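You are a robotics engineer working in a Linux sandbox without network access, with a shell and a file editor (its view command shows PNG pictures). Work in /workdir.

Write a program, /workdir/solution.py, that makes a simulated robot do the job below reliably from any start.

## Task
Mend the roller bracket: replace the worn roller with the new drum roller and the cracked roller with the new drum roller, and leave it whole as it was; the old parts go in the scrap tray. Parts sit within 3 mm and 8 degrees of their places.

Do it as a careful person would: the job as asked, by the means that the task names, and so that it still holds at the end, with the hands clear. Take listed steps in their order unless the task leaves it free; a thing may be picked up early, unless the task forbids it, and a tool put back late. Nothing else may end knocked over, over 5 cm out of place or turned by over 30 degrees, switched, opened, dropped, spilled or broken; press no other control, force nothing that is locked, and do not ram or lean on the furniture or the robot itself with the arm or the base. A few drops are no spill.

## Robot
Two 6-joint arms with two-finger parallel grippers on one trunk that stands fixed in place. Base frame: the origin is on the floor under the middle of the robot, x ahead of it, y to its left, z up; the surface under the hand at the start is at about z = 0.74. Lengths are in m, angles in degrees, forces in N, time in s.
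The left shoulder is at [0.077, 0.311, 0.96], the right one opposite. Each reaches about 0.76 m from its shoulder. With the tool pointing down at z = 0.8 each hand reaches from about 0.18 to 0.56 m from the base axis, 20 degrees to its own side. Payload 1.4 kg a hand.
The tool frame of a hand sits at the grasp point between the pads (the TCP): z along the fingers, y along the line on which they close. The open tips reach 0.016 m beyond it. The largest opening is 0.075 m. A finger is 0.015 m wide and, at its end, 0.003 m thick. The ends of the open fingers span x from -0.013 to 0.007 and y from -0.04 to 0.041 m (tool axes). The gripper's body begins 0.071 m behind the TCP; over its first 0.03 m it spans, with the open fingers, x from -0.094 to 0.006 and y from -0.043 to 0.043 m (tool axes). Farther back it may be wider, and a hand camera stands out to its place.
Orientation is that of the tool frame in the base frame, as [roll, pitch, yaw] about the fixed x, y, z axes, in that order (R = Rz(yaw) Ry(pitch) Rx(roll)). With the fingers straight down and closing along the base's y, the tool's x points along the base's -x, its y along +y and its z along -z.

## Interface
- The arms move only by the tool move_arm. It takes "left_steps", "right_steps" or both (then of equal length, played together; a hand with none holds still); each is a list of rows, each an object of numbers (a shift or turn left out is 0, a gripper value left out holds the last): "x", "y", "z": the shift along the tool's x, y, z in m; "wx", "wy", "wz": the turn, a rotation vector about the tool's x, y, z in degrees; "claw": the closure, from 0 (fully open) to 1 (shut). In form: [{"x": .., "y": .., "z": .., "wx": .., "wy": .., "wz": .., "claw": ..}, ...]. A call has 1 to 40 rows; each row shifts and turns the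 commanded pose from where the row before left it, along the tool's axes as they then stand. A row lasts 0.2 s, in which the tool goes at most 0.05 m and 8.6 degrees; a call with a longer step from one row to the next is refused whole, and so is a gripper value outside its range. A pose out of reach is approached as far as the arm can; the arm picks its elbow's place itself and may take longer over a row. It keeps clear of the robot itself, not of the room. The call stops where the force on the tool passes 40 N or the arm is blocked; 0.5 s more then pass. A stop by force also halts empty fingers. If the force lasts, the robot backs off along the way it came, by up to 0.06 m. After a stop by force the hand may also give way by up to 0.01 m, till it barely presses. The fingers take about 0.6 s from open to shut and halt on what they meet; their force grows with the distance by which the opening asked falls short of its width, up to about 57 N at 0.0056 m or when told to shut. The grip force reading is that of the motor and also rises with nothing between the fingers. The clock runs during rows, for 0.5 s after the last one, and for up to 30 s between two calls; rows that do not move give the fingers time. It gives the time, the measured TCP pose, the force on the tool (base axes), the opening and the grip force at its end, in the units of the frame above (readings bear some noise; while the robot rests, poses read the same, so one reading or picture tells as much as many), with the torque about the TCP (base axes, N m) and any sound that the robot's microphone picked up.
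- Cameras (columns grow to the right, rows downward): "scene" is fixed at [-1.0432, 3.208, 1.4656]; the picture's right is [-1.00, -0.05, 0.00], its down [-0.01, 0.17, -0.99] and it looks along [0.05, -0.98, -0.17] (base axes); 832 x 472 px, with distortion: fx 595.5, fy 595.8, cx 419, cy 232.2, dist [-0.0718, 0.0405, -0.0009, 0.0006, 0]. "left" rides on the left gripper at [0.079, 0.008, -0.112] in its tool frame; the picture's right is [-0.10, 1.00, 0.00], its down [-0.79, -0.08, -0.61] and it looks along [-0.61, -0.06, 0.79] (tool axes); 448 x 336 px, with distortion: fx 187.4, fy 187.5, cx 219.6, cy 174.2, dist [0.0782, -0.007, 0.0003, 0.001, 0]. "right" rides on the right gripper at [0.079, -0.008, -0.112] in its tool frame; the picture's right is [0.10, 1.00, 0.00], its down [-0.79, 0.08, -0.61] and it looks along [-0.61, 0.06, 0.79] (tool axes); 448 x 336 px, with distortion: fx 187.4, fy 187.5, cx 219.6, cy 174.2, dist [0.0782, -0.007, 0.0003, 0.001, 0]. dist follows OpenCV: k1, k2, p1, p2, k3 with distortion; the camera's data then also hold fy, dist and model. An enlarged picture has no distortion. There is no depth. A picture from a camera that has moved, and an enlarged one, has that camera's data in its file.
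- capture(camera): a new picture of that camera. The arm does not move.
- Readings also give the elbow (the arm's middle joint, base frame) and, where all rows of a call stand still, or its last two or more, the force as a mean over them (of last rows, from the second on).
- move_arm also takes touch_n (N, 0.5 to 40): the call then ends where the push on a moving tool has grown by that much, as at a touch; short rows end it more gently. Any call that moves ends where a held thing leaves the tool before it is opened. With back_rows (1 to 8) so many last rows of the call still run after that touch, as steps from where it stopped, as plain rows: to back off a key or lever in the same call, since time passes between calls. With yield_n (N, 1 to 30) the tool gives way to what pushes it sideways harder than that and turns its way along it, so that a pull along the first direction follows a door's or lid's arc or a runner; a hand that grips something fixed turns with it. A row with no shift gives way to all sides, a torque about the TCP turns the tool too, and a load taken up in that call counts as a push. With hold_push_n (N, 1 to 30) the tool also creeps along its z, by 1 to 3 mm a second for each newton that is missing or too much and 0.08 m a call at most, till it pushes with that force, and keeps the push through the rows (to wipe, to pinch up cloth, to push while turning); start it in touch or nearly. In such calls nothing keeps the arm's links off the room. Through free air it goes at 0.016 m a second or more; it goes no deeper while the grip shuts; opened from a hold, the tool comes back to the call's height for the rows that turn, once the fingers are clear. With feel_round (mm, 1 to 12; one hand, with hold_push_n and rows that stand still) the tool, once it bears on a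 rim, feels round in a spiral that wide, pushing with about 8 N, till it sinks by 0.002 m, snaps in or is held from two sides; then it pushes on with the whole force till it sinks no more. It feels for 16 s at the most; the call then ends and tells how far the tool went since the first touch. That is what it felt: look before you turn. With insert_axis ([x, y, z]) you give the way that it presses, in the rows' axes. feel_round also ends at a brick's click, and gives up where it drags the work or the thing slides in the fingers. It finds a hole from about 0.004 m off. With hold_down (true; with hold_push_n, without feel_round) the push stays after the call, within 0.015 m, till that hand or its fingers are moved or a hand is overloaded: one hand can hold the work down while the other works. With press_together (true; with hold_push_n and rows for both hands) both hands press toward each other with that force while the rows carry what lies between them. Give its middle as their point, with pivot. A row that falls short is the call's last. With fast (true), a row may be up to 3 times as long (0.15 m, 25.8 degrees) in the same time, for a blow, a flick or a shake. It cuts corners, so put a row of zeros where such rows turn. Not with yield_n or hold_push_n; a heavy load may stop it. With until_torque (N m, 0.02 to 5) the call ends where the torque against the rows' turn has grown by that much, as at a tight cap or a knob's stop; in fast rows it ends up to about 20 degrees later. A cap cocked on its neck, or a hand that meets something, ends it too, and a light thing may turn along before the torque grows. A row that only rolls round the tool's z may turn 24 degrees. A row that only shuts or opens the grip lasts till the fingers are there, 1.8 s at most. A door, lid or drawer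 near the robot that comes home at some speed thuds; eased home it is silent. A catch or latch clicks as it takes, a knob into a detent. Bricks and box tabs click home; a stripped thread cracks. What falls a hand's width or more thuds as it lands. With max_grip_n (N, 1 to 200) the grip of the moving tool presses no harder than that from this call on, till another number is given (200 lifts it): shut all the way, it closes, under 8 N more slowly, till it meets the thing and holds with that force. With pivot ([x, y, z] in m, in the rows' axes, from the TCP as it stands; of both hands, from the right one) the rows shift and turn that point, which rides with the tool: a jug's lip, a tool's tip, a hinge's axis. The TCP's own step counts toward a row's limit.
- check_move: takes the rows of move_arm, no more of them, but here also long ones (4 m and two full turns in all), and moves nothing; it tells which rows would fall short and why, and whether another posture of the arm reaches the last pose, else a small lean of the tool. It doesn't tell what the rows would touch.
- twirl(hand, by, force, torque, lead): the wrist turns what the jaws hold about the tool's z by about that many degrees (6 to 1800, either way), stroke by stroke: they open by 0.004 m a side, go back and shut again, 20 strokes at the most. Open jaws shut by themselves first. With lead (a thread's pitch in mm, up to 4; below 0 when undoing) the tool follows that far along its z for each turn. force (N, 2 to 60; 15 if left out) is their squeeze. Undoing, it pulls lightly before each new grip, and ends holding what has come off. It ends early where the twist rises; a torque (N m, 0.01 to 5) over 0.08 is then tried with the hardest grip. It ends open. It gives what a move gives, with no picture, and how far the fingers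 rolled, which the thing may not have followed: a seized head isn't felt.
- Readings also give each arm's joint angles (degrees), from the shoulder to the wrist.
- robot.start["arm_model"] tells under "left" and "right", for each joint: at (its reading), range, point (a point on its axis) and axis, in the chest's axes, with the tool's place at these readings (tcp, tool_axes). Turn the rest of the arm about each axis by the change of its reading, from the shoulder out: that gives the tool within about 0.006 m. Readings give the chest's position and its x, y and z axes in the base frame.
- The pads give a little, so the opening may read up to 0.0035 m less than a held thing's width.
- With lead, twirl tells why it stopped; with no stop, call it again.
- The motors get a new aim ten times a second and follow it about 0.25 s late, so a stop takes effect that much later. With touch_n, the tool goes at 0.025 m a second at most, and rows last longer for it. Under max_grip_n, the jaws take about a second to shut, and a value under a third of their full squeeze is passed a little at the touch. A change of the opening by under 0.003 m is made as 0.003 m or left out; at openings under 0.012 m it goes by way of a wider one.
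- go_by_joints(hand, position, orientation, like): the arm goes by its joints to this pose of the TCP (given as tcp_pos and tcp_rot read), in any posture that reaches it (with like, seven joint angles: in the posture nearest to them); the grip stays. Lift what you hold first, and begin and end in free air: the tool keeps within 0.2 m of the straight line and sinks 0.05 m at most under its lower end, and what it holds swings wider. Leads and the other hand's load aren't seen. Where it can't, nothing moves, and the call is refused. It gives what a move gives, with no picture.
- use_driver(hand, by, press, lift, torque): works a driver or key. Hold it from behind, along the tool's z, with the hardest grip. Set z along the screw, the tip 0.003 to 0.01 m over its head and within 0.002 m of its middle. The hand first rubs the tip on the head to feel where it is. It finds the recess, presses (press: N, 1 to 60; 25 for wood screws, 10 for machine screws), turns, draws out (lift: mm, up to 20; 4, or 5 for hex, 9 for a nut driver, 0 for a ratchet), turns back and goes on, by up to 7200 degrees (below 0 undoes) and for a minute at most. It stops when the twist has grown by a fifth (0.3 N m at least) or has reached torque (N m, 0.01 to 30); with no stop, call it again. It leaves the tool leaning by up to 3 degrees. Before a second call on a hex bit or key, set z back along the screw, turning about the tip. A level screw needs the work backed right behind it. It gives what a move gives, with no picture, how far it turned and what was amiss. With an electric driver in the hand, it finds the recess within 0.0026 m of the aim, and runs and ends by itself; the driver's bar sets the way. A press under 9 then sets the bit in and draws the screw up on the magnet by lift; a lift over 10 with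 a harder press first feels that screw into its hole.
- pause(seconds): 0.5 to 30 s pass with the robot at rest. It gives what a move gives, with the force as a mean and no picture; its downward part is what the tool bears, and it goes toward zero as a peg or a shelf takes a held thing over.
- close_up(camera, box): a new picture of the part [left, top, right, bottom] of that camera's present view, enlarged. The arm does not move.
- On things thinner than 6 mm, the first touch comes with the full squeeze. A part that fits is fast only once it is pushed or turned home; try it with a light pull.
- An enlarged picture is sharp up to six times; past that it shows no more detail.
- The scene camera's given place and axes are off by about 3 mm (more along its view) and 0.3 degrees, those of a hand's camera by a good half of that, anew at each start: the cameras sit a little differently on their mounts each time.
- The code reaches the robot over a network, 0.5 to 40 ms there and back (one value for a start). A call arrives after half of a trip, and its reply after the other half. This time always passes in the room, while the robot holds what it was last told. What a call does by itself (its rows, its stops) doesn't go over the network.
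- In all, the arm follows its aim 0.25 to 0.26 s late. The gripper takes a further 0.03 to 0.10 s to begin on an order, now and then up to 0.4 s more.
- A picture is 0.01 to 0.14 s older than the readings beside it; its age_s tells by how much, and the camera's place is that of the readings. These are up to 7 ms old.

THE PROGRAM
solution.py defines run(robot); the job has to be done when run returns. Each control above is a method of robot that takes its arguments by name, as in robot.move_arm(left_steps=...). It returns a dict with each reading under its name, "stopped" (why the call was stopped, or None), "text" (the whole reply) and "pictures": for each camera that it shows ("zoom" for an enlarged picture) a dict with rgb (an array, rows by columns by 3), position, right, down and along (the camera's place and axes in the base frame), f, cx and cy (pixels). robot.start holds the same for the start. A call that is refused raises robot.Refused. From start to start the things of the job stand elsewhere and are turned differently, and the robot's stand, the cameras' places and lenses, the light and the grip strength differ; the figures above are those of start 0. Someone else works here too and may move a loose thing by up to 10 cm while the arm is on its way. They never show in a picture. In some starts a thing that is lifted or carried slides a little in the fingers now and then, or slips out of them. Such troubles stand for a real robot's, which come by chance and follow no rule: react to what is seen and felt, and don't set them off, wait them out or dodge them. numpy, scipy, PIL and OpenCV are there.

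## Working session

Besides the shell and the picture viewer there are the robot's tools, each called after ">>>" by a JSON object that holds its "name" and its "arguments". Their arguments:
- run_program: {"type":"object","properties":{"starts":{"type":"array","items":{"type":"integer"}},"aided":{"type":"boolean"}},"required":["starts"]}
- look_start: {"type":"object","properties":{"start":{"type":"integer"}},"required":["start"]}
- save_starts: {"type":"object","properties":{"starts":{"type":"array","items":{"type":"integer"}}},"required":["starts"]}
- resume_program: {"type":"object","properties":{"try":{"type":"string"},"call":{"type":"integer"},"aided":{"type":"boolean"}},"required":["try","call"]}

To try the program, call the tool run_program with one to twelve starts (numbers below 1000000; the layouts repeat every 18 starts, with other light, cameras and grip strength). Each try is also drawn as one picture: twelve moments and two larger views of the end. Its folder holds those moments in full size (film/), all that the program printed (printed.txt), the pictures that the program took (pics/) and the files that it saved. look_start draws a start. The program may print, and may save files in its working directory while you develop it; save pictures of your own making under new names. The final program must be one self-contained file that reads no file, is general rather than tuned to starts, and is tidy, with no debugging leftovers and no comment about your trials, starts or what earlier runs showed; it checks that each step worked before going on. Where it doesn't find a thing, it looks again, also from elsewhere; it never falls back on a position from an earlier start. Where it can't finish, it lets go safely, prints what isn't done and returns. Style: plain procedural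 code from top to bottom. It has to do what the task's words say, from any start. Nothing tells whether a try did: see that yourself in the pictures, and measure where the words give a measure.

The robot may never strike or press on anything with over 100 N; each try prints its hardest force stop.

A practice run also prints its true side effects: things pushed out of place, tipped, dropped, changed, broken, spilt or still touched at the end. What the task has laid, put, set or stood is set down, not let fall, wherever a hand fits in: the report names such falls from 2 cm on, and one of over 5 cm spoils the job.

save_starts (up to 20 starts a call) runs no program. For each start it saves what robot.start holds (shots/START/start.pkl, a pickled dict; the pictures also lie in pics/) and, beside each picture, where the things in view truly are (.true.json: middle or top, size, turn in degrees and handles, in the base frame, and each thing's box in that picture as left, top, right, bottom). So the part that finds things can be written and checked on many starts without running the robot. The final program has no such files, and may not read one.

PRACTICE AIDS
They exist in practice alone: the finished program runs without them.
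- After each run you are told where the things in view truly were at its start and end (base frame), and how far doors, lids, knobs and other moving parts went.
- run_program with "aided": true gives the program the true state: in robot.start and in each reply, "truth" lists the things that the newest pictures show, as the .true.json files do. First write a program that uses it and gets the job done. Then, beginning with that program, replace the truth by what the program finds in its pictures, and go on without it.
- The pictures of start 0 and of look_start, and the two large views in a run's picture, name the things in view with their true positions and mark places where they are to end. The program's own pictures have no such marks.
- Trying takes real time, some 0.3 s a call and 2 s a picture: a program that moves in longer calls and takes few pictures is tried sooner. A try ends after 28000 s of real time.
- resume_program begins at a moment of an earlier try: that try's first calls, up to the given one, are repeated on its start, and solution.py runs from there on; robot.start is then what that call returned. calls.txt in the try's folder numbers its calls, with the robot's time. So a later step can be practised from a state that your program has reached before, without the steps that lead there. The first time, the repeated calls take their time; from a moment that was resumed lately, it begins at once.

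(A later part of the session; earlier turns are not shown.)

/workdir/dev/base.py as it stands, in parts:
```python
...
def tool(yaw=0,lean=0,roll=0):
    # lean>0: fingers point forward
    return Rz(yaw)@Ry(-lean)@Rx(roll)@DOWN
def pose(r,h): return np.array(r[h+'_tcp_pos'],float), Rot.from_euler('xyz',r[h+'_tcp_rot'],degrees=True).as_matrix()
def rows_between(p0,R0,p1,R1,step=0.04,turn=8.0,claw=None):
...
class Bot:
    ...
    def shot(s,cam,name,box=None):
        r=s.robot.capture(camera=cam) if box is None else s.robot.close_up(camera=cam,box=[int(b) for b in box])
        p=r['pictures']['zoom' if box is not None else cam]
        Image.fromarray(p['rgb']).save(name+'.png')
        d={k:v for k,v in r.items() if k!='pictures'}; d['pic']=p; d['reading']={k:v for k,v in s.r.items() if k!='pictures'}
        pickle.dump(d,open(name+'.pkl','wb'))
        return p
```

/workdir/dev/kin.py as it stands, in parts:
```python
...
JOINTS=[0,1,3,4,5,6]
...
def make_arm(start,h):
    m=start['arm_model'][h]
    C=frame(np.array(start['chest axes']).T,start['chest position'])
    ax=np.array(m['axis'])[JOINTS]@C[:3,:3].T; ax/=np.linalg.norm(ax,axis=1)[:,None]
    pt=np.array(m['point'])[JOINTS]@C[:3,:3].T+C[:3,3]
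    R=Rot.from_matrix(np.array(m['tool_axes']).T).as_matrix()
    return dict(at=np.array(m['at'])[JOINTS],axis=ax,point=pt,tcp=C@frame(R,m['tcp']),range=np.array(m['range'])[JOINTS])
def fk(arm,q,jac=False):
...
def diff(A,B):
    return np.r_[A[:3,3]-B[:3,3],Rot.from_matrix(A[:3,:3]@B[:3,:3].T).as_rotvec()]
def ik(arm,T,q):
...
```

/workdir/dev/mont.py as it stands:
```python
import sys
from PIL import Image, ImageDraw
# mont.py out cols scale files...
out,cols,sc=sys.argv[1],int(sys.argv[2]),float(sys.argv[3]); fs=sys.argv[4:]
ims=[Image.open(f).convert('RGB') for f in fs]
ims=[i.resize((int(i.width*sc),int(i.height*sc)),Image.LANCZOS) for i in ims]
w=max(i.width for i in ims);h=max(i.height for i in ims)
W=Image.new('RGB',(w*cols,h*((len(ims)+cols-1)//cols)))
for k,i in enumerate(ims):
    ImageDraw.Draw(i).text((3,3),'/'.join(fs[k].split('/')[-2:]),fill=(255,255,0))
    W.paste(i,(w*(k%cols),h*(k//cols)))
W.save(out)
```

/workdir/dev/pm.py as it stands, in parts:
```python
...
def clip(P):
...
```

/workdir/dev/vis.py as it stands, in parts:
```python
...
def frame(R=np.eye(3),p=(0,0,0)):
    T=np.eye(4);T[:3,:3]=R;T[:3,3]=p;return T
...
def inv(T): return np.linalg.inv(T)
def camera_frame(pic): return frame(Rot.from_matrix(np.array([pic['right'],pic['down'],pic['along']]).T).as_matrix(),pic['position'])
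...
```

```bash
cd /workdir; cat $(ls -d runs/* | tail -1)/printed.txt
```

```text
fast12 joint mean [0.02 0.68 0.26 0.2  0.09 0.02] sd [0.16 0.5  0.25 0.31 0.28 0.29] pos mean [-3.04  0.12 -6.69] sd [1.77 1.76 3.76]
fast24 joint mean [-0.02  0.56  0.33  0.02  0.02 -0.02] sd [0.14 0.14 0.31 0.19 0.14 0.16] pos mean [-2.6   0.01 -5.85] sd [1.24 1.47 1.39]
slow8 joint mean [-0.02  0.5   0.42 -0.03  0.03 -0.08] sd [0.1  0.3  0.34 0.18 0.12 0.1 ] pos mean [-2.75  0.28 -5.88] sd [0.95 1.2  1.05]
slow16 joint mean [-0.05  0.51  0.27  0.08  0.01 -0.09] sd [0.08 0.22 0.27 0.16 0.08 0.1 ] pos mean [-2.39  0.12 -5.23] sd [0.99 1.24 1.51]
ff1 it0 joint mean [-0.13  0.29  0.46  0.01 -0.05 -0.05] sd [0.19 0.4  0.48 0.31 0.24 0.26] pos mean [-2.7   0.13 -4.56] sd [1.83 2.03 2.54]
ff1 it1 joint mean [-0.03  0.28  0.31  0.07  0.03  0.01] sd [0.11 0.26 0.44 0.26 0.16 0.09] pos mean [-2.27  0.53 -3.8 ] sd [1.69 1.31 1.89]
ff1 it2 joint mean [-0.08  0.27  0.19  0.03 -0.01  0.01] sd [0.08 0.23 0.36 0.2  0.15 0.07] pos mean [-1.39 -0.22 -3.07] sd [1.71 1.23 1.72]
ff1 it3 joint mean [ 0.01  0.25  0.15 -0.   -0.05 -0.01] sd [0.11 0.2  0.39 0.21 0.09 0.07] pos mean [-1.18  0.47 -2.65] sd [1.88 0.74 1.68]
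ff3 it0 joint mean [-0.15  0.55  0.21  0.05 -0.15 -0.09] sd [0.16 0.3  0.4  0.19 0.18 0.2 ] pos mean [-1.98  0.3  -5.22] sd [1.63 1.92 2.34]
ff3 it1 joint mean [-0.04  0.47  0.13  0.06  0.06 -0.08] sd [0.15 0.31 0.24 0.16 0.14 0.09] pos mean [-1.54  0.63 -4.26] sd [1.27 1.62 2.14]
ff3 it2 joint mean [-0.09  0.48  0.15 -0.   -0.1   0.  ] sd [0.11 0.3  0.2  0.1  0.15 0.11] pos mean [-1.42  0.22 -4.41] sd [0.97 1.27 2.01]
ff3 it3 joint mean [-0.05  0.44  0.09  0.05  0.05 -0.03] sd [0.13 0.29 0.2  0.11 0.1  0.07] pos mean [-1.19  0.51 -3.82] sd [0.91 1.46 2.2 ]
ff6 it0 joint mean [-0.16  0.35  0.36  0.03 -0.11 -0.14] sd [0.19 0.22 0.46 0.42 0.25 0.19] pos mean [-2.36  0.02 -4.49] sd [1.86 2.05 2.08]
ff6 it1 joint mean [-0.06  0.3   0.28  0.03 -0.03 -0.1 ] sd [0.15 0.23 0.42 0.24 0.17 0.08] pos mean [-1.94  0.23 -3.7 ] sd [1.85 1.42 2.45]
ff6 it2 joint mean [-0.09  0.31  0.25  0.07 -0.11 -0.02] sd [0.14 0.2  0.35 0.13 0.14 0.13] pos mean [-2.01  0.55 -3.73] sd [1.71 1.4  1.94]
ff6 it3 joint mean [-0.05  0.31  0.12  0.11  0.03 -0.09] sd [0.12 0.22 0.31 0.14 0.17 0.1 ] pos mean [-1.45  0.09 -3.03] sd [1.3  1.48 2.03]
pulse 0.6 1 [-0.06  0.03 -0.02 -0.03 -0.04  0.02] [0.08 0.04 0.09 0.1  0.08 0.03]
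pulse 0.6 3 [ 0.01  0.06  0.   -0.01  0.04  0.04] [0.04 0.12 0.06 0.05 0.05 0.04]
pulse 0.8 1 [-0.    0.02  0.   -0.    0.01 -0.  ] [0.03 0.05 0.01 0.02 0.04 0.02]
pulse 0.8 3 [0.01 0.03 0.01 0.03 0.03 0.02] [0.04 0.07 0.02 0.05 0.05 0.04]
pulse 1.0 1 [ 0.    0.03  0.01  0.02  0.01 -0.02] [0.03 0.05 0.02 0.03 0.05 0.03]
pulse 1.0 3 [0.06 0.1  0.05 0.08 0.08 0.08] [0.04 0.18 0.15 0.12 0.08 0.1 ]
pulse 1.2 1 [0.03 0.05 0.09 0.05 0.05 0.03] [0.04 0.1  0.21 0.1  0.05 0.04]
pulse 1.2 3 [0.03 0.32 0.36 0.4  0.15 0.11] [0.08 0.32 0.33 0.21 0.13 0.08]
pulse 1.5 1 [0.05 0.14 0.22 0.18 0.09 0.05] [0.07 0.14 0.28 0.16 0.05 0.08]
pulse 1.5 3 [-0.04  0.57  0.53  0.62  0.32  0.13] [0.04 0.54 0.5  0.29 0.17 0.12]
```

```bash
cd /workdir; cat > dev/ctl.py <<'E'
np.set_printoptions(suppress=True,linewidth=200,precision=2)
BAND=np.array([0.4,1.0,1.0,1.25,1.05,0.78])
def setup(robot):
    H={}
    for name in('left','right'):
        h=make_arm(robot.start,name); h.update(name=name,robot=robot,bias=np.array([0,-0.2,-0.2,0,0,0.]))
        note(h,robot.start); h['aim']=h['pose'].copy(); h['mount']=inv(h['pose'])@camera_frame(robot.start['pictures'][name])
        H[name]=h
    return H
def note(h,r):
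    n=h['name']; h['reply']=r
    h['pose']=frame(*pose(r,n)[::-1]); h['q']=ik(h,h['pose'],np.array(r[n+'_joint angles'])[JOINTS])[0]
    h['width']=r[n+'_gripper_width']; h['force']=np.array(r.get(n+'_mean force',r[n+'_wrist_force']))
def band(q): return BAND+[0,1.15*np.sin(np.radians(max(q[1],0))),0,0,0,0]
def drive(h,qs,claw=None,rest=0,**kw):
    rows=[]
    for q in qs:
        q=np.clip(q,h['range'][:,0]+0.3,h['range'][:,1]-0.3)
        T=fk(h,q); A=h['aim']; rows+=rows_between(A[:3,3],A[:3,:3],T[:3,3],T[:3,:3],0.049,8.5); h['aim']=T; h['c']=q
    rows+=[{'x':0.0} for _ in range(rest)]
    if claw is not None: rows[0]['claw']=float(claw)
    while rows:
        r=h['robot'].move_arm(**{h['name']+'_steps':rows[:40]},**kw); rows=rows[40:]; note(h,r)
        if r['stopped']: print('STOPPED',r['stopped']); h['aim']=h['pose'].copy(); break
def between(A,B,t): return frame(Rot.from_rotvec(diff(B,A)[3:]*t).as_matrix()@A[:3,:3],A[:3,3]+(B[:3,3]-A[:3,3])*t)
def glide(h,goals,step=0.025,turn=6,claw=None,**kw):
    q=h['q']; A=h['pose']; qs=[]; side=np.zeros(6); run=np.zeros(6)
    for B in goals:
        e=diff(B,A); n=int(max(np.linalg.norm(e[:3])/step,np.degrees(np.linalg.norm(e[3:]))/turn))+1
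        for i in range(n):
            nq,ok=ik(h,between(A,B,(i+1)/n),q)
            if not ok: print('unreachable')
            d=nq-q; run=np.where(np.sign(d)==np.sign(run),run+d,d); side=np.clip(run/0.15,-1,1); q=nq
            qs.append(q+h['bias']+side*band(q))
        A=B
    drive(h,qs,claw,1,**kw)
    if not h['reply']['stopped']:
        h['bias']+=0.25*np.clip(q-h['q'],-0.6,0.6)*(np.abs(run)>0.8)
def settle(h,goal,tol=0.0007,tries=14,ztol=None):
    boost=np.zeros(6); ztol=ztol or tol
    W=np.array([1/tol,1/tol,1/ztol]+[1/np.radians(1.2)]*3)
    for it in range(tries):
        e=diff(goal,h['pose'])
        if np.linalg.norm(e*W)<1.2: return it
        q=h['q']; J=fk(h,q,True)[1]*np.radians(1)*W[:,None]; d=band(q)
        dq=np.linalg.solve(J.T@J+np.eye(6)*0.3,J.T@(e*W))
        s=np.sign(dq)*(np.abs(dq)*np.linalg.norm(J,axis=0)>0.3); a=np.abs(dq)
        centre=q+dq+h['bias']
        drive(h,[centre+s*(d*(1.1+boost)+np.minimum(1.5*a,0.5)),centre+s*d*np.clip(0.5+a,0,1)])
        gain=(h['q']-q)*s
        boost=np.clip(boost+np.abs(s)*np.where(gain<0.4*a,0.15,np.where(gain>1.5*a,-0.2,0)),-0.2,0.8)
    return tries
E
cat > dev/e1.py <<'E'
def run(robot):
    H=setup(robot); rng=np.random.default_rng(0); b=Bot(robot)
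    for name,sy in(('left',1),('right',-1)):
        h=H[name]
        for P,lean in(([0.48,0.2,0.88],20),([0.62,0.25,0.88],35),([0.34,0.2,0.86],15)):
            for k in range(3):
                T=frame(tool(rng.uniform(-20,20),lean),np.array(P)*[1,sy,1]+rng.uniform(-0.01,0.01,3))
                glide(h,[T]); o=[diff(h['pose'],T)[:3]*1000]; n=settle(h,T)
                T=frame(p=[0,0,-0.01])@T
                glide(h,[T],0.004); o+=[diff(h['pose'],T)[:3]*1000]; n2=settle(h,T)
                print(name,P,o[0],n,o[1],n2,diff(h['pose'],T)[:3]*1000,np.degrees(diff(h['pose'],T)[3:]),h['bias'])
    L,R=H['left'],H['right']
    glide(L,[frame(tool(0,15),[0.3,0.3,0.9]),frame(tool(0,15),[0.3,0.3,0.77])],claw=1.0)
    log=[]
    T=frame(tool(0,15),[0.3,0.3,0.745]); glide(L,[T],0.004); q0=L['q'].copy(); J=fk(L,q0,True)[1]
    for F in (3,6,9,12,15,20,25,20,10,0):
        c=q0+L['bias']+np.degrees(J[2]*-F/np.array([80,80,80,10,10,10]))
        drive(L,[c],rest=3); print(F,L['pose'][:3,3]*1000,'c-q',c-L['q'],'q',L['q']-q0,L['force'],L['reply']['left_moment'],'tau',J.T@np.r_[L['force'],L['reply']['left_moment']])
    glide(L,[frame(tool(0,15),[0.3,0.3,0.85]),frame(tool(0,0),[0.27,0.05,0.86])],claw=0.6)
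    glide(R,[frame(tool(90,50),[0.27,-0.07,0.86])])
    b.r=R['reply']; b.shot('right','side'); b.shot('right','sidez',[150,80,300,192]); b.shot('right','sidez2',[120,130,340,295])
    print(R['reply']['text'])
    pickle.dump((L['pose'],R['pose']),open('poses.pkl','wb'))
E
cat dev/base.py dev/kin.py dev/vis.py dev/ctl.py dev/e1.py > solution.py
```

```text
(no output)
```

>>> {"name": "run_program", "arguments": {"starts": [0], "aided": true}}

```text
start 0: the program ran to its end; ended at 265 s after 247 calls; force stops 0; side effects: none; picture: runs/008_start0/film.png
truly, at the start (base frame, m): roller bracket middle [0.467, 0.048, 0.777], turned -107.0 degrees; drum roller middle [0.448, 0.305, 0.761], turned -90.0 degrees; brass spacer middle [0.518, 0.163, 0.798], turned -107.0 degrees; idler pulley middle [0.453, 0.052, 0.778], turned -107.0 degrees; brass spacer middle [0.453, 0.052, 0.798], turned -107.0 degrees; drum roller middle [0.542, 0.305, 0.761], turned -90.0 degrees; brass spacer middle [0.445, -0.076, 0.798], turned -107.0 degrees; roller clip middle [0.521, 0.162, 0.807], turned -107.0 degrees; roller clip middle [0.456, 0.051, 0.807], turned -107.0 degrees; roller clip middle [0.448, -0.077, 0.807], turned -107.0 degrees; worn roller middle [0.518, 0.163, 0.778], turned -107.0 degrees; cracked roller middle [0.445, -0.076, 0.778], turned -107.0 degrees; scrap top [0.5, -0.235, 0.744], turned -89.0 degrees; scrap tray middle [0.5, -0.235, 0.755], turned -89.0 degrees; spares tray middle [0.495, 0.305, 0.746], turned -90.0 degrees; folded blue t-shirt middle [0.384, 0.479, 0.613], turned -89.0 degrees
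truly, at the end (base frame, m): roller bracket middle [0.467, 0.048, 0.777], turned -107.0 degrees; drum roller middle [0.448, 0.305, 0.761], turned -90.0 degrees; brass spacer middle [0.518, 0.163, 0.798], turned -107.0 degrees; thrust washer middle [0.453, 0.052, 0.759], turned -107.0 degrees; idler pulley middle [0.453, 0.052, 0.778], turned -107.0 degrees; brass spacer middle [0.453, 0.052, 0.798], turned -107.0 degrees; drum roller middle [0.542, 0.305, 0.761], turned -90.0 degrees; roller clip middle [0.521, 0.162, 0.807], turned -107.0 degrees; roller clip middle [0.456, 0.051, 0.807], turned -107.0 degrees; roller clip middle [0.448, -0.077, 0.807], turned -107.0 degrees; worn roller middle [0.518, 0.163, 0.778], turned -107.0 degrees; cracked roller middle [0.445, -0.076, 0.778], turned -107.0 degrees; scrap tray middle [0.5, -0.235, 0.755], turned -89.0 degrees; soap dish middle [0.287, 0.201, 0.59], turned -90.0 degrees; guest tray middle [0.405, 0.02, 0.59], turned -90.0 degrees; cone tray middle [0.385, -0.215, 0.581], turned -90.0 degrees
0.07] tau [-0.14  0.73  0.55 -0.01  0.1  -0.1 ]
6 [286.4 296.6 781.2] c-q [-0.78  5.15  0.79 -5.84 -0.32 -1.05] q [ 0.65 -4.3  -0.22  6.22  0.16  0.73] [ 0.06  1.4  -2.21] [-0.04, -0.08, -0.08] tau [-0.25  0.39  0.25 -0.05  0.17 -0.13]
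9 [283.9 296.6 780.7] c-q [-0.78  5.52  1.12 -5.98 -0.31 -1.05] q [ 0.65 -4.2  -0.2   6.7   0.15  0.73] [ 0.72  0.47 -1.41] [-0.02, -0.09, -0.04] tau [-0.07  0.08 -0.19 -0.24  0.05 -0.05]
12 [282.2 296.6 780.8] c-q [-0.79  6.02  1.48 -6.1  -0.3  -1.05] q [ 0.65 -4.24 -0.21  7.15  0.15  0.73] [ 1.3   0.86 -0.45] [-0.01, -0.11, -0.05] tau [-0.16 -0.26 -0.62 -0.42  0.12 -0.08]
15 [280.1 296.6 780.5] c-q [-0.79  6.43  1.82 -6.19 -0.29 -1.06] q [ 0.65 -4.18 -0.2   7.58  0.14  0.74] [1.24 0.7  0.67] [-0.02, -0.09, -0.07] tau [-0.1  -0.48 -0.76 -0.4   0.08 -0.09]
20 [271.2 297.2 778. ] c-q [-0.64  7.1   1.64 -6.26 -0.25 -1.02] q [ 0.5  -4.07  0.56  8.22  0.1   0.7 ] [0.26 0.29 2.04] [-0.02, -0.1, -0.06] tau [-0.01 -0.59 -0.55 -0.2   0.01 -0.07]
25 [262.2 297.2 774.2] c-q [-0.64  7.09  1.73 -6.31 -0.22 -1.02] q [ 0.5  -3.28  1.05  8.83  0.07  0.7 ] [0.16 0.23 2.38] [-0.04, -0.09, -0.05] tau [-0.   -0.64 -0.55 -0.18 -0.01 -0.05]
20 [262.9 297.  774.7] c-q [-0.7   6.39  1.25 -6.95 -0.22 -0.98] q [ 0.56 -3.36  0.95  8.91  0.07  0.66] [-0.29  0.23  0.43] [-0.03, -0.06, -0.05] tau [-0.   -0.1   0.    0.   -0.   -0.05]
10 [264.3 297.4 774.9] c-q [-0.59  4.87  0.13 -7.86 -0.22 -0.97] q [ 0.45 -3.4   0.91  8.69  0.07  0.65] [-0.99  0.14 -1.9 ] [-0.01, 0.07, -0.01] tau [-0.02  0.67  0.83  0.35  0.01 -0.01]
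0 [283.2 297.1 782. ] c-q [-0.66  4.1   0.61 -8.11 -0.27 -0.93] q [ 0.52 -4.18 -0.73  7.81  0.11  0.61] [-0.05  0.07 -3.19] [-0.04, 0.08, -0.03] tau [ 0.01  0.78  0.62  0.15 -0.03 -0.02]
time: 264.2
left_tcp_pos: [0.27, 0.0463, 0.8799]
left_tcp_rot: [179.5, -0.5, -179.9]
left_wrist_force: [-4.6, 4.3, -0.7]
left_moment: [-0.05, -0.07, -0.05]
left_gripper_width: 0.03
left_gripper_force: 0.0
left_joint angles: [45.0, 23.1, 0.0, 99.8, 57.7, 90.0, 45.1]
left_elbow: [0.147, 0.2129, 1.203]
right_tcp_pos: [0.2696, -0.0713, 0.8578]
right_tcp_rot: [179.2, 49.6, -91.2]
right_wrist_force: [-5.0, -1.2, -0.7]
right_moment: [-0.08, -0.1, -0.08]
right_gripper_width: 0.075
right_gripper_force: 0.3
right_joint angles: [31.8, -1.1, 0.0, 144.9, 4.4, 49.8, -45.4]
right_elbow: [0.0719, -0.292, 1.224]
right joints allow a turn about the tool's z of: [180.0, -70.0]
chest position: [0.0, 0.0, 0.9601]
chest axes: [[1.0, 0.0, 0.0], [0.0, 1.0, 0.0], [0.0, 0.0, 1.0]]
```

```bash
cd /workdir; d=$(ls -d runs/* | tail -1); head -32 $d/printed.txt; python3 dev/mont.py /tmp/a.png 3 1.4 $d/side*.png
```

```text
left [0.48, 0.2, 0.88] [ 3.   -3.32 -0.53] 10 [ 0.4  -0.12  1.27] 1 [0.4  0.18 0.57] [-0.08 -0.11  0.19] [-0.08 -0.35 -0.02 -0.12 -0.02 -0.06]
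left [0.48, 0.2, 0.88] [-1.56  1.57  2.01] 4 [ 2.84 -0.73 -0.69] 9 [-0.16  0.27 -0.69] [0.16 0.14 0.04] [-0.06 -0.2  -0.11  0.08 -0.05 -0.04]
left [0.48, 0.2, 0.88] [-0.   -0.92 -1.35] 4 [-1.2  -0.72 -0.55] 3 [0.3  0.18 0.25] [ 0.01 -0.3  -0.04] [-0.08 -0.2  -0.14  0.07 -0.06 -0.15]
left [0.62, 0.25, 0.88] [ 2.43  0.81 -0.51] 9 [0.13 0.31 1.59] 14 [0.53 0.71 0.09] [-0.03 -0.21  0.05] [-0.06 -0.29  0.09 -0.01 -0.08 -0.15]
left [0.62, 0.25, 0.88] [-1.23 -0.29 -1.05] 14 [ 1.17  1.11 -0.25] 14 [ 0.47  2.01 -0.65] [ 0.1  -0.08  0.23] [-0.1  -0.17  0.09 -0.01 -0.08 -0.15]
left [0.62, 0.25, 0.88] [-0.69  0.29 -2.64] 14 [-1.19  0.89 -0.44] 7 [ 0.01  0.19 -0.64] [ 0.08 -0.03 -0.18] [-0.09 -0.25  0.12 -0.14 -0.09 -0.26]
left [0.34, 0.2, 0.86] [-0.67 -0.04  1.38] 1 [0.13 0.16 0.08] 0 [0.13 0.16 0.08] [ 0.1   0.01 -0.09] [-0.14 -0.27  0.24 -0.31 -0.17 -0.29]
left [0.34, 0.2, 0.86] [-3.51  2.43 -1.58] 3 [ 0.89  0.53 -0.68] 4 [ 0.19  0.43 -0.18] [0.   0.   0.18] [-0.14 -0.17  0.05 -0.21 -0.17 -0.24]
left [0.34, 0.2, 0.86] [-1.23 -0.01 -1.5 ] 4 [1.37 0.69 0.2 ] 6 [0.17 0.79 0.2 ] [ 0.09 -0.02  0.02] [-0.14 -0.23  0.03 -0.2  -0.16 -0.32]
right [0.48, 0.2, 0.88] [ 0.11  0.82 -2.46] 8 [0.61 0.72 1.54] 2 [ 0.21 -0.08  0.44] [-0.   -0.2   0.07] [-0.04 -0.28 -0.08 -0.06 -0.07 -0.08]
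right [0.48, 0.2, 0.88] [ 4.56 -1.89  2.24] 2 [-1.14 -0.59 -0.66] 5 [-0.24  0.01  0.04] [-0.01  0.1   0.24] [-0.04 -0.4  -0.03 -0.03 -0.1  -0.06]
right [0.48, 0.2, 0.88] [-0.91 -1.74  2.64] 1 [ 0.09 -1.24  0.54] 3 [ 0.29  0.36 -0.16] [ 0.19 -0.01  0.2 ] [ 0.03 -0.28 -0.04 -0.13 -0.02  0.04]
right [0.62, 0.25, 0.88] [-2.45  1.16 -3.29] 14 [ 0.75 -0.64 -0.79] 14 [ 0.85 -1.14  0.61] [ 0.02 -0.22 -0.  ] [ 0.   -0.23 -0.13 -0.13  0.04  0.09]
right [0.62, 0.25, 0.88] [ 0.13 -0.22 -0.31] 0 [2.03 0.78 1.89] 4 [-0.27  0.28 -0.51] [-0.02  0.41 -0.2 ] [-0.01 -0.27  0.1  -0.27 -0.08 -0.06]
right [0.62, 0.25, 0.88] [-1.53  1.29 -0.54] 4 [-0.73 -1.31 -4.14] 3 [ 0.07  0.79 -0.14] [-0.08  0.2   0.23] [-0.02 -0.22  0.13 -0.4   0.05  0.01]
right [0.34, 0.2, 0.86] [-0.47  1.18 -2.31] 2 [ 1.23  0.18 -0.01] 1 [-0.27  0.18 -0.21] [ 0.09 -0.11 -0.06] [-0.06 -0.29  0.06 -0.19  0.05 -0.03]
right [0.34, 0.2, 0.86] [ 2.86 -1.19  2.06] 3 [ 0.46  0.11 -0.14] 0 [ 0.46  0.11 -0.14] [ 0.01  0.1  -0.05] [-0.06 -0.34  0.2  -0.22  0.12  0.11]
right [0.34, 0.2, 0.86] [-0.41  0.92  1.96] 4 [-1.11 -1.28 -1.14] 3 [-0.01 -0.48 -0.24] [ 0.1  -0.01  0.02] [-0.08 -0.24  0.1  -0.26  0.12  0.11]
3 [286.6 298.7 781.4] c-q [-0.34  4.7   0.5  -6.25 -0.29 -0.51] q [ 0.2  -4.31 -0.27  6.29  0.14  0.2 ] [-0.1   0.9  -3.78] [-0.03, -0.11, -0.07] tau [-0.14  0.73  0.55 -0.01  0.1  -0.1 ]
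6 [286.4 296.6 781.2] c-q [-0.78  5.15  0.79 -5.84 -0.32 -1.05] q [ 0.65 -4.3  -0.22  6.22  0.16  0.73] [ 0.06  1.4  -2.21] [-0.04, -0.08, -0.08] tau [-0.25  0.39  0.25 -0.05  0.17 -0.13]
9 [283.9 296.6 780.7] c-q [-0.78  5.52  1.12 -5.98 -0.31 -1.05] q [ 0.65 -4.2  -0.2   6.7   0.15  0.73] [ 0.72  0.47 -1.41] [-0.02, -0.09, -0.04] tau [-0.07  0.08 -0.19 -0.24  0.05 -0.05]
12 [282.2 296.6 780.8] c-q [-0.79  6.02  1.48 -6.1  -0.3  -1.05] q [ 0.65 -4.24 -0.21  7.15  0.15  0.73] [ 1.3   0.86 -0.45] [-0.01, -0.11, -0.05] tau [-0.16 -0.26 -0.62 -0.42  0.12 -0.08]
15 [280.1 296.6 780.5] c-q [-0.79  6.43  1.82 -6.19 -0.29 -1.06] q [ 0.65 -4.18 -0.2   7.58  0.14  0.74] [1.24 0.7  0.67] [-0.02, -0.09, -0.07] tau [-0.1  -0.48 -0.76 -0.4   0.08 -0.09]
20 [271.2 297.2 778. ] c-q [-0.64  7.1   1.64 -6.26 -0.25 -1.02] q [ 0.5  -4.07  0.56  8.22  0.1   0.7 ] [0.26 0.29 2.04] [-0.02, -0.1, -0.06] tau [-0.01 -0.59 -0.55 -0.2   0.01 -0.07]
25 [262.2 297.2 774.2] c-q [-0.64  7.09  1.73 -6.31 -0.22 -1.02] q [ 0.5  -3.28  1.05  8.83  0.07  0.7 ] [0.16 0.23 2.38] [-0.04, -0.09, -0.05] tau [-0.   -0.64 -0.55 -0.18 -0.01 -0.05]
20 [262.9 297.  774.7] c-q [-0.7   6.39  1.25 -6.95 -0.22 -0.98] q [ 0.56 -3.36  0.95  8.91  0.07  0.66] [-0.29  0.23  0.43] [-0.03, -0.06, -0.05] tau [-0.   -0.1   0.    0.   -0.   -0.05]
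10 [264.3 297.4 774.9] c-q [-0.59  4.87  0.13 -7.86 -0.22 -0.97] q [ 0.45 -3.4   0.91  8.69  0.07  0.65] [-0.99  0.14 -1.9 ] [-0.01, 0.07, -0.01] tau [-0.02  0.67  0.83  0.35  0.01 -0.01]
0 [283.2 297.1 782. ] c-q [-0.66  4.1   0.61 -8.11 -0.27 -0.93] q [ 0.52 -4.18 -0.73  7.81  0.11  0.61] [-0.05  0.07 -3.19] [-0.04, 0.08, -0.03] tau [ 0.01  0.78  0.62  0.15 -0.03 -0.02]
time: 264.2
left_tcp_pos: [0.27, 0.0463, 0.8799]
left_tcp_rot: [179.5, -0.5, -179.9]
left_wrist_force: [-4.6, 4.3, -0.7]
```

View /tmp/a.png

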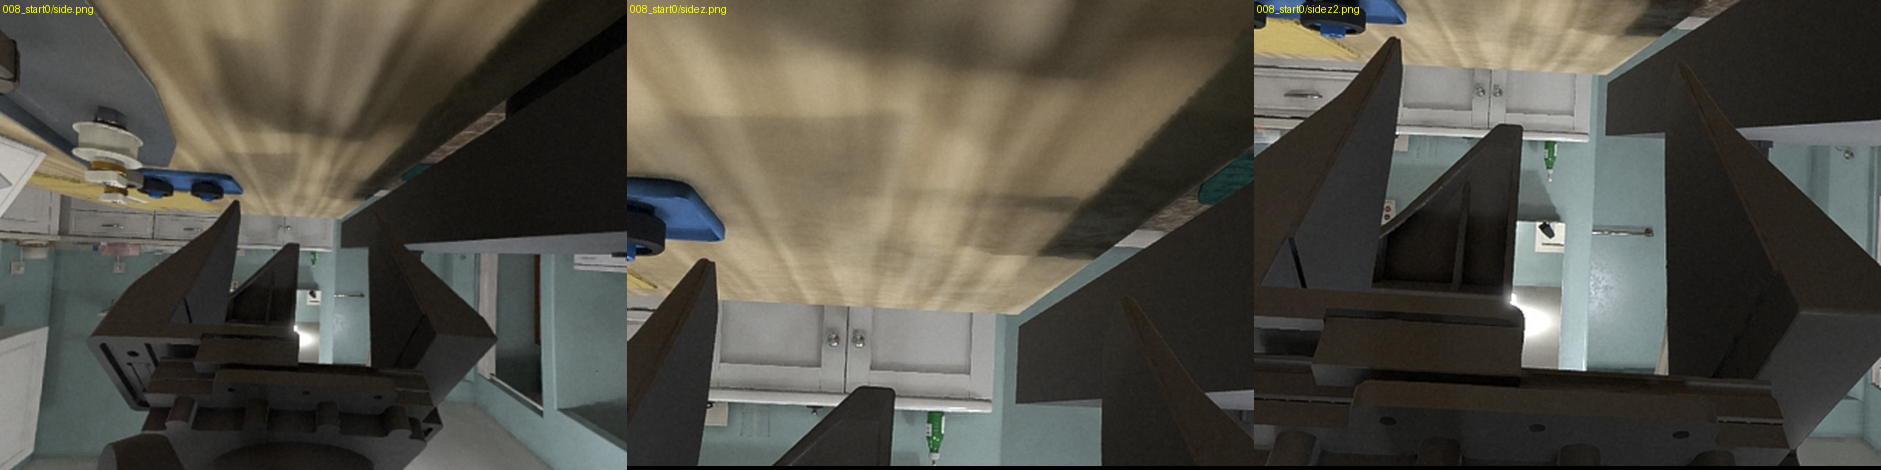

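```bash
cd /workdir; cat > dev/e1.py <<'E'
def run(robot):
    H=setup(robot); b=Bot(robot)
    L,R=H['left'],H['right']
    def show(T):
        r=L['reply']; print('aim',L['aim'][:3,3]*1000,'at',L['pose'][:3,3]*1000,L['q'],L['force'],[k for k in r if not k.startswith(('left_','right_','chest'))], [l for l in r['text'].split('\n') if not l.startswith(('left_','right_','chest','time','left joints'))])
    glide(L,[frame(tool(0,15),[0.3,0.3,0.9])],claw=1.0)
    for z in (0.85,0.8,0.78,0.77): glide(L,[frame(tool(0,15),[0.3,0.3,z])]); show(0)
    print(robot.check_move(left_steps=[{'z':0.02}]))
    glide(L,[frame(tool(0,15),[0.3,0.3,0.85])]); show(0)
    r=robot.go_by_joints(hand='left',position=[0.36,0.16,0.85],orientation=[float(x) for x in Rot.from_matrix(tool(0,20)).as_euler('xyz',degrees=True)]); note(L,r); L['aim']=frame(tool(0,20),[0.36,0.16,0.85]); show(0)
    for z in (0.8,0.78,0.77,0.76): glide(L,[frame(tool(0,20),[0.36,0.16,z])],0.01); show(0)
    T=frame(tool(0,20),[0.36,0.16,0.75]); glide(L,[T],0.004); q0=L['q'].copy(); J=fk(L,q0,True)[1]
    for F in (3,6,9,12,15,20,25,30,20,10,0):
        c=q0+L['bias']+np.degrees(J[2]*-F/np.array([80,80,80,10,10,10]))
        drive(L,[c],rest=3); print(F,L['pose'][:3,3]*1000,'c-q',c-L['q'],'q',L['q']-q0,L['force'],L['reply']['left_moment'],'tau',J.T@np.r_[L['force'],L['reply']['left_moment']])
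    glide(L,[frame(tool(0,20),[0.36,0.16,0.85])]); show(0)
E
cat dev/base.py dev/kin.py dev/vis.py dev/ctl.py dev/e1.py > solution.py
```

```text
(no output)
```

>>> {"name": "run_program", "arguments": {"starts": [0]}}

```text
start 0: the program ran to its end; ended at 32 s after 25 calls; force stops 0; side effects: none; picture: runs/009_start0/film.png
truly, at the start (base frame, m): roller bracket middle [0.467, 0.048, 0.777], turned -107.0 degrees; drum roller middle [0.448, 0.305, 0.761], turned -90.0 degrees; brass spacer middle [0.518, 0.163, 0.798], turned -107.0 degrees; idler pulley middle [0.453, 0.052, 0.778], turned -107.0 degrees; brass spacer middle [0.453, 0.052, 0.798], turned -107.0 degrees; drum roller middle [0.542, 0.305, 0.761], turned -90.0 degrees; brass spacer middle [0.445, -0.076, 0.798], turned -107.0 degrees; roller clip middle [0.521, 0.162, 0.807], turned -107.0 degrees; roller clip middle [0.456, 0.051, 0.807], turned -107.0 degrees; roller clip middle [0.448, -0.077, 0.807], turned -107.0 degrees; worn roller middle [0.518, 0.163, 0.778], turned -107.0 degrees; cracked roller middle [0.445, -0.076, 0.778], turned -107.0 degrees; scrap top [0.5, -0.235, 0.744], turned -89.0 degrees; scrap tray middle [0.5, -0.235, 0.755], turned -89.0 degrees; spares tray middle [0.495, 0.305, 0.746], turned -90.0 degrees; folded blue t-shirt middle [0.384, 0.479, 0.613], turned -89.0 degrees
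truly, at the end (base frame, m): roller bracket middle [0.467, 0.048, 0.777], turned -107.0 degrees; drum roller middle [0.448, 0.305, 0.761], turned -90.0 degrees; brass spacer middle [0.518, 0.163, 0.798], turned -107.0 degrees; idler pulley middle [0.453, 0.052, 0.778], turned -107.0 degrees; brass spacer middle [0.453, 0.052, 0.798], turned -107.0 degrees; drum roller middle [0.542, 0.305, 0.761], turned -90.0 degrees; brass spacer middle [0.445, -0.076, 0.798], turned -107.0 degrees; roller clip middle [0.521, 0.162, 0.807], turned -107.0 degrees; roller clip middle [0.456, 0.051, 0.807], turned -107.0 degrees; roller clip middle [0.448, -0.077, 0.807], turned -107.0 degrees; worn roller middle [0.518, 0.163, 0.778], turned -107.0 degrees; cracked roller middle [0.445, -0.076, 0.778], turned -107.0 degrees; scrap top [0.5, -0.235, 0.744], turned -89.0 degrees; spares tray middle [0.495, 0.305, 0.746], turned -90.0 degrees; soap dish middle [0.287, 0.201, 0.59], turned -90.0 degrees; tray divider middle [0.355, 0.291, 0.597], turned 0.0 degrees
w a turn about the tool's z of", 'pictures'] []
aim [354.87 161.84 751.3 ] at [356.8 161.1 760.2] [ 26.26  25.52 129.35   7.35  98.63  24.81] [-1.4 -0.4  6.2] ['stopped', 'text', 'time', "left joints allow a turn about the tool's z of", 'pictures'] []
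3 [356.8 160.8 760.6] c-q [-0.27  0.83  0.52 -0.3  -0.15 -0.09] q [ 0.13 -0.29 -0.05  0.4  -0.12  0.03] [-0.73 -0.71  6.93] [0.09, 0.07, -0.03] tau [ 0.34 -1.96 -1.08 -0.06 -0.07 -0.03]
6 [356.3 160.4 760.1] c-q [-0.31  1.42  0.9   0.35 -0.15 -0.12] q [ 0.16 -0.22 -0.02  0.34 -0.25  0.07] [-0.2  -0.51  7.39] [0.06, 0.04, 0.01] tau [ 0.17 -2.22 -1.38 -0.21 -0.    0.01]
9 [356.  160.4 759.5] c-q [-0.31  1.97  1.32  0.99 -0.2  -0.03] q [ 0.16 -0.1  -0.02  0.31 -0.32 -0.01] [-0.35 -0.3   8.81] [0.07, 0.09, -0.01] tau [ 0.15 -2.57 -1.51 -0.15  0.01 -0.02]
12 [355.7 160.5 759.1] c-q [-0.29  2.55  1.74  1.55 -0.3  -0.13] q [ 0.15 -0.03 -0.03  0.35 -0.34  0.08] [ 1.03 -0.81  9.91] [0.02, 0.1, 0.0] tau [ 0.1  -3.21 -2.37 -0.56 -0.    0.03]
15 [355.3 160.6 758.8] c-q [-0.31  3.22  2.04  2.25 -0.43 -0.14] q [ 0.16 -0.03  0.09  0.24 -0.33  0.1 ] [ 1.9  -1.08 11.04] [0.02, 0.14, 0.01] tau [ 0.05 -3.71 -2.95 -0.78  0.01  0.05]
20 [354.2 161.1 757.9] c-q [-0.24  4.2   2.68  3.16 -0.48 -0.11] q [ 0.1   0.09  0.13  0.33 -0.48  0.08] [ 1.19 -1.97 15.01] [0.11, 0.13, 0.02] tau [ 0.4  -4.85 -3.58 -0.82 -0.06  0.06]
25 [352.3 161.3 756.4] c-q [-0.27  5.1   3.25  4.12 -0.49 -0.07] q [ 0.12  0.29  0.26  0.36 -0.67  0.05] [-0.61 -1.89 21.69] [0.14, 0.12, 0.04] tau [ 0.61 -6.57 -4.14 -0.65 -0.1   0.07]
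30 [348.5 162.3 752.4] c-q [-0.43  5.59  3.7   5.15 -0.77 -0.24] q [ 0.28  0.91  0.5   0.32 -0.58  0.23] [-0.79 -0.57 25.86] [0.02, 0.03, 0.01] tau [ 0.27 -7.84 -4.75 -0.75  0.04  0.02]
20 [353.9 160.7 757.7] c-q [-0.31  4.13  2.76  3.05 -0.46 -0.18] q [ 0.16  0.17  0.06  0.43 -0.5   0.15] [-0.67 -0.35 19.68] [0.02, 0.16, 0.04] tau [ 0.16 -5.82 -3.45 -0.42 -0.    0.04]
10 [356.1 160.8 759.3] c-q [-0.24  2.16  1.43  1.24 -0.25 -0.06] q [ 0.09 -0.08  0.01  0.26 -0.31  0.02] [-0.41 -0.49 12.25] [0.01, 0.05, 0.05] tau [ 0.15 -3.69 -2.25 -0.34 -0.02  0.06]
0 [356.8 160.9 760.7] c-q [-0.26  0.2   0.1  -0.91 -0.03 -0.08] q [ 0.11 -0.32 -0.04  0.41 -0.13  0.02] [-2.66  1.07  3.91] [-0.02, -0.01, 0.04] tau [ 0.01 -0.65  0.48  0.54 -0.   -0.  ]
aim [365.39 159.17 861.2 ] at [362.5 159.5 850. ] [ 26.1   12.38 121.52  27.54  98.63  24.63] [-0.5 -1.2 -2.2] ['stopped', 'text', 'time', "left joints allow a turn about the tool's z of", 'pictures'] []
```

```bash
cd /workdir; d=$(ls -d runs/* | tail -1); cat $d/printed.txt; cp $d/film.png /tmp/a.png
```

```text
aim [298.3  298.97 843.71] at [301.1 299.3 850.9] [  0.19  -3.26 137.87  30.39  90.02   0.06] [ 0.5 -0.6  2.3] ['stopped', 'text', 'time', "left joints allow a turn about the tool's z of", 'pictures'] []
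aim [296.18 301.95 793.76] at [297.9 300.1 799.9] [  0.07   4.75 144.48  15.87  90.11   0.04] [-0.5 -1.   3.7] ['stopped', 'text', 'time', "left joints allow a turn about the tool's z of", 'pictures'] []
aim [295.84 298.8  773.77] at [296.9 299.5 779. ] [  0.07   9.47 145.96  10.17  89.91   0.05] [ 0.7 -1.5  2.7] ['stopped', 'text', 'time', "left joints allow a turn about the tool's z of", 'pictures'] []
aim [296.15 302.92 763.99] at [298.8 299.8 769.8] [  0.07  11.63 146.65   6.82  90.01   0.05] [ 0.8 -0.2  2.4] ['stopped', 'text', 'time', "left joints allow a turn about the tool's z of", 'pictures'] []
{'stopped': None, 'text': 'every row is in reach', 'every row is in reach': '', 'pictures': {}}
aim [305.35 300.9  858.89] at [304.2 299.6 852.9] [  0.12  -3.56 137.69  30.06  90.02   0.09] [ 0.3 -0.5 -3.9] ['stopped', 'text', 'time', "left joints allow a turn about the tool's z of", 'pictures'] []
aim [360. 160. 850.] at [350.7 160.2 849.7] [ 26.19  11.34 122.65  28.72  96.7   22.35] [-3.9  2.1  0.4] ['stopped', 'text', 'time', 'pictures'] []
aim [357.42 164.38 790.32] at [358.2 160.7 797.1] [ 26.39  19.53 126.57  16.42  99.02  25.06] [-0.8 -0.2  2.9] ['stopped', 'text', 'time', "left joints allow a turn about the tool's z of", 'pictures'] []
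aim [355.51 162.4  770.73] at [360.4 159.2 778.2] [ 26.25  22.91 127.46  11.84  98.59  24.98] [ 0.8 -0.7  3.3] ['stopped', 'text', 'time', "left joints allow a turn about the tool's z of", 'pictures'] []
aim [356.28 165.36 761.32] at [359.4 160.4 769.5] [ 26.24  24.2  128.31   9.64  98.72  24.68] [ 0.4 -1.   3.4] ['stopped', 'text', 'time', "left joints allow a turn about the tool's z of", 'pictures'] []
aim [354.87 161.84 751.3 ] at [356.8 161.1 760.2] [ 26.26  25.52 129.35   7.35  98.63  24.81] [-1.4 -0.4  6.2] ['stopped', 'text', 'time', "left joints allow a turn about the tool's z of", 'pictures'] []
3 [356.8 160.8 760.6] c-q [-0.27  0.83  0.52 -0.3  -0.15 -0.09] q [ 0.13 -0.29 -0.05  0.4  -0.12  0.03] [-0.73 -0.71  6.93] [0.09, 0.07, -0.03] tau [ 0.34 -1.96 -1.08 -0.06 -0.07 -0.03]
6 [356.3 160.4 760.1] c-q [-0.31  1.42  0.9   0.35 -0.15 -0.12] q [ 0.16 -0.22 -0.02  0.34 -0.25  0.07] [-0.2  -0.51  7.39] [0.06, 0.04, 0.01] tau [ 0.17 -2.22 -1.38 -0.21 -0.    0.01]
9 [356.  160.4 759.5] c-q [-0.31  1.97  1.32  0.99 -0.2  -0.03] q [ 0.16 -0.1  -0.02  0.31 -0.32 -0.01] [-0.35 -0.3   8.81] [0.07, 0.09, -0.01] tau [ 0.15 -2.57 -1.51 -0.15  0.01 -0.02]
12 [355.7 160.5 759.1] c-q [-0.29  2.55  1.74  1.55 -0.3  -0.13] q [ 0.15 -0.03 -0.03  0.35 -0.34  0.08] [ 1.03 -0.81  9.91] [0.02, 0.1, 0.0] tau [ 0.1  -3.21 -2.37 -0.56 -0.    0.03]
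15 [355.3 160.6 758.8] c-q [-0.31  3.22  2.04  2.25 -0.43 -0.14] q [ 0.16 -0.03  0.09  0.24 -0.33  0.1 ] [ 1.9  -1.08 11.04] [0.02, 0.14, 0.01] tau [ 0.05 -3.71 -2.95 -0.78  0.01  0.05]
20 [354.2 161.1 757.9] c-q [-0.24  4.2   2.68  3.16 -0.48 -0.11] q [ 0.1   0.09  0.13  0.33 -0.48  0.08] [ 1.19 -1.97 15.01] [0.11, 0.13, 0.02] tau [ 0.4  -4.85 -3.58 -0.82 -0.06  0.06]
25 [352.3 161.3 756.4] c-q [-0.27  5.1   3.25  4.12 -0.49 -0.07] q [ 0.12  0.29  0.26  0.36 -0.67  0.05] [-0.61 -1.89 21.69] [0.14, 0.12, 0.04] tau [ 0.61 -6.57 -4.14 -0.65 -0.1   0.07]
30 [348.5 162.3 752.4] c-q [-0.43  5.59  3.7   5.15 -0.77 -0.24] q [ 0.28  0.91  0.5   0.32 -0.58  0.23] [-0.79 -0.57 25.86] [0.02, 0.03, 0.01] tau [ 0.27 -7.84 -4.75 -0.75  0.04  0.02]
20 [353.9 160.7 757.7] c-q [-0.31  4.13  2.76  3.05 -0.46 -0.18] q [ 0.16  0.17  0.06  0.43 -0.5   0.15] [-0.67 -0.35 19.68] [0.02, 0.16, 0.04] tau [ 0.16 -5.82 -3.45 -0.42 -0.    0.04]
10 [356.1 160.8 759.3] c-q [-0.24  2.16  1.43  1.24 -0.25 -0.06] q [ 0.09 -0.08  0.01  0.26 -0.31  0.02] [-0.41 -0.49 12.25] [0.01, 0.05, 0.05] tau [ 0.15 -3.69 -2.25 -0.34 -0.02  0.06]
0 [356.8 160.9 760.7] c-q [-0.26  0.2   0.1  -0.91 -0.03 -0.08] q [ 0.11 -0.32 -0.04  0.41 -0.13  0.02] [-2.66  1.07  3.91] [-0.02, -0.01, 0.04] tau [ 0.01 -0.65  0.48  0.54 -0.   -0.  ]
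aim [365.39 159.17 861.2 ] at [362.5 159.5 850. ] [ 26.1   12.38 121.52  27.54  98.63  24.63] [-0.5 -1.2 -2.2] ['stopped', 'text', 'time', "left joints allow a turn about the tool's z of", 'pictures'] []
```

View /tmp/a.png

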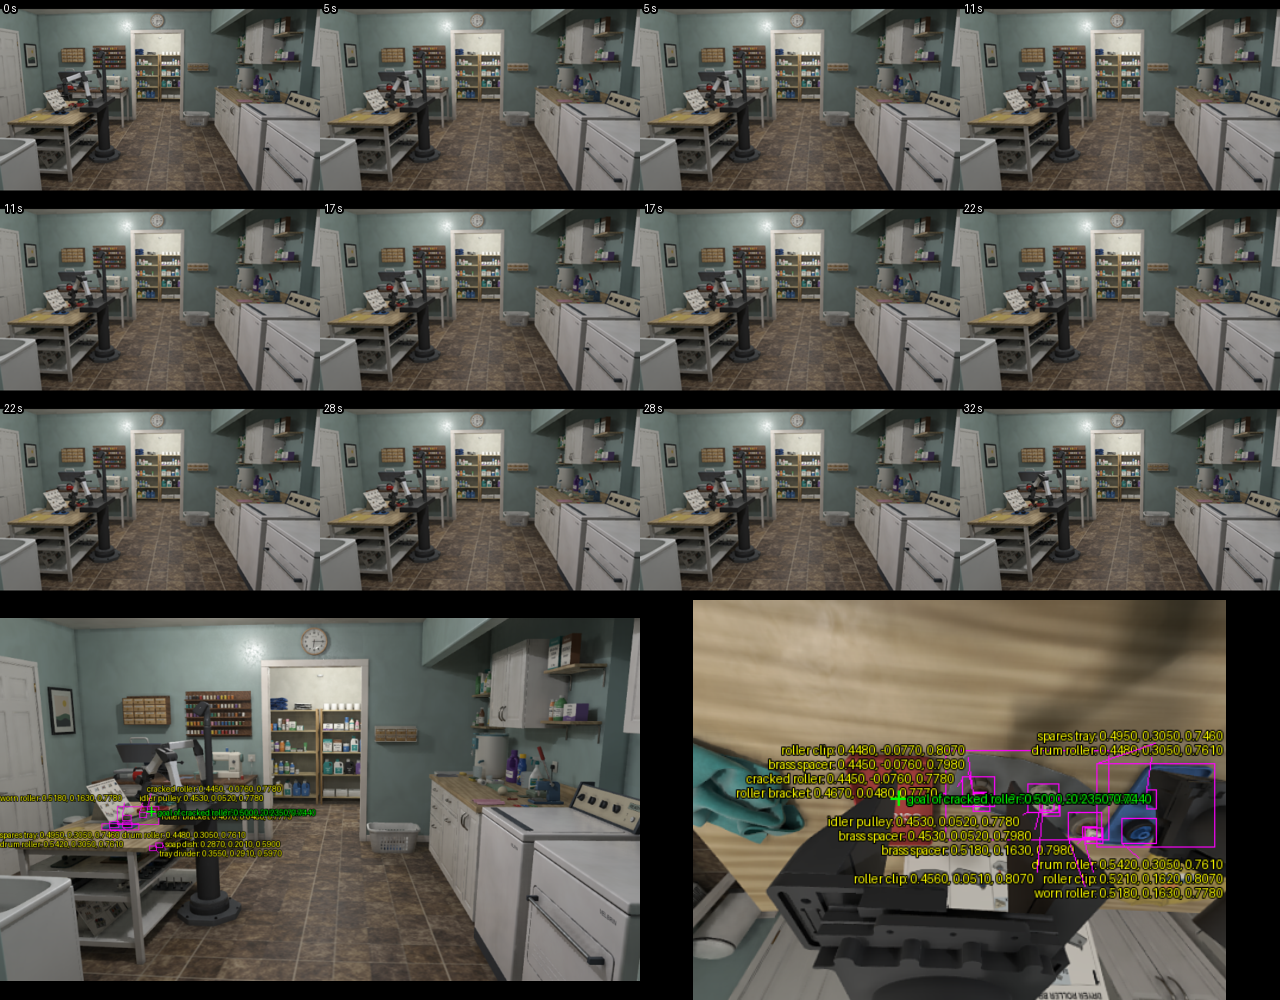

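```bash
cd /workdir; cat > dev/e1.py <<'E'
def run(robot):
    H=setup(robot); rng=np.random.default_rng(0); log=[]
    for P,lean in(([0.62,0.25,0.88],35),([0.45,0.2,0.87],20)):
        Q0={}
        for name,sy in(('left',1),('right',-1)):
            h=H[name]; glide(h,[frame(tool(0,lean),np.array(P)*[1,sy,1])]); Q0[name]=h['q'].copy()
        for k in range(90):
            st={};rec={}; mode=k%3
            for name,h in H.items():
                q=h['q']; s=np.where(np.abs(q-Q0[name])>0.5,np.sign(Q0[name]-q),rng.choice([-1,1],6))*(rng.random(6)>0.2); a=rng.uniform(0,1,6); d=band(q)
                centre=q+np.array([0,-0.25,-0.1,-0.1,0,0])
                qs=[[centre+s*(d+1.2*a),centre,centre],[centre+s*(d+0.6*a)]*2+[centre],[centre+s*(d-0.2+0.6*a)]*3][mode]
                rows=[]
                for c in qs:
                    T=fk(h,c); A=h['aim']; rows+=rows_between(A[:3,3],A[:3,:3],T[:3,3],T[:3,:3],0.0499,8.55); h['aim']=T
                st[name+'_steps']=rows; rec[name]=(q.copy(),s,a)
            if len(st['left_steps'])!=3 or len(st['right_steps'])!=3:
                n=max(map(len,st.values())); mode=-1
                for v in st.values(): v+=[{'x':0.0}]*(n-len(v))
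            r=robot.move_arm(**st)
            odd=[l for l in r['text'].split('\n') if not l.startswith(('left_','right_','chest','time','left joints','right joints'))]
            if odd: print(odd)
            for name,h in H.items(): note(h,r); log.append((lean,mode,*rec[name],h['q']-rec[name][0]))
    pickle.dump(log,open('log.pkl','wb'))
    L=H['left']
    glide(L,[frame(tool(0,15),[0.3,0.3,0.9]),frame(tool(0,15),[0.3,0.3,0.77])],claw=1.0)
    T=frame(tool(0,15),[0.3,0.3,0.745]); glide(L,[T],0.004); print(L['reply']['text']); print(list(L['reply']))
E
cat dev/base.py dev/kin.py dev/vis.py dev/ctl.py dev/e1.py > solution.py
```

```text
(no output)
```

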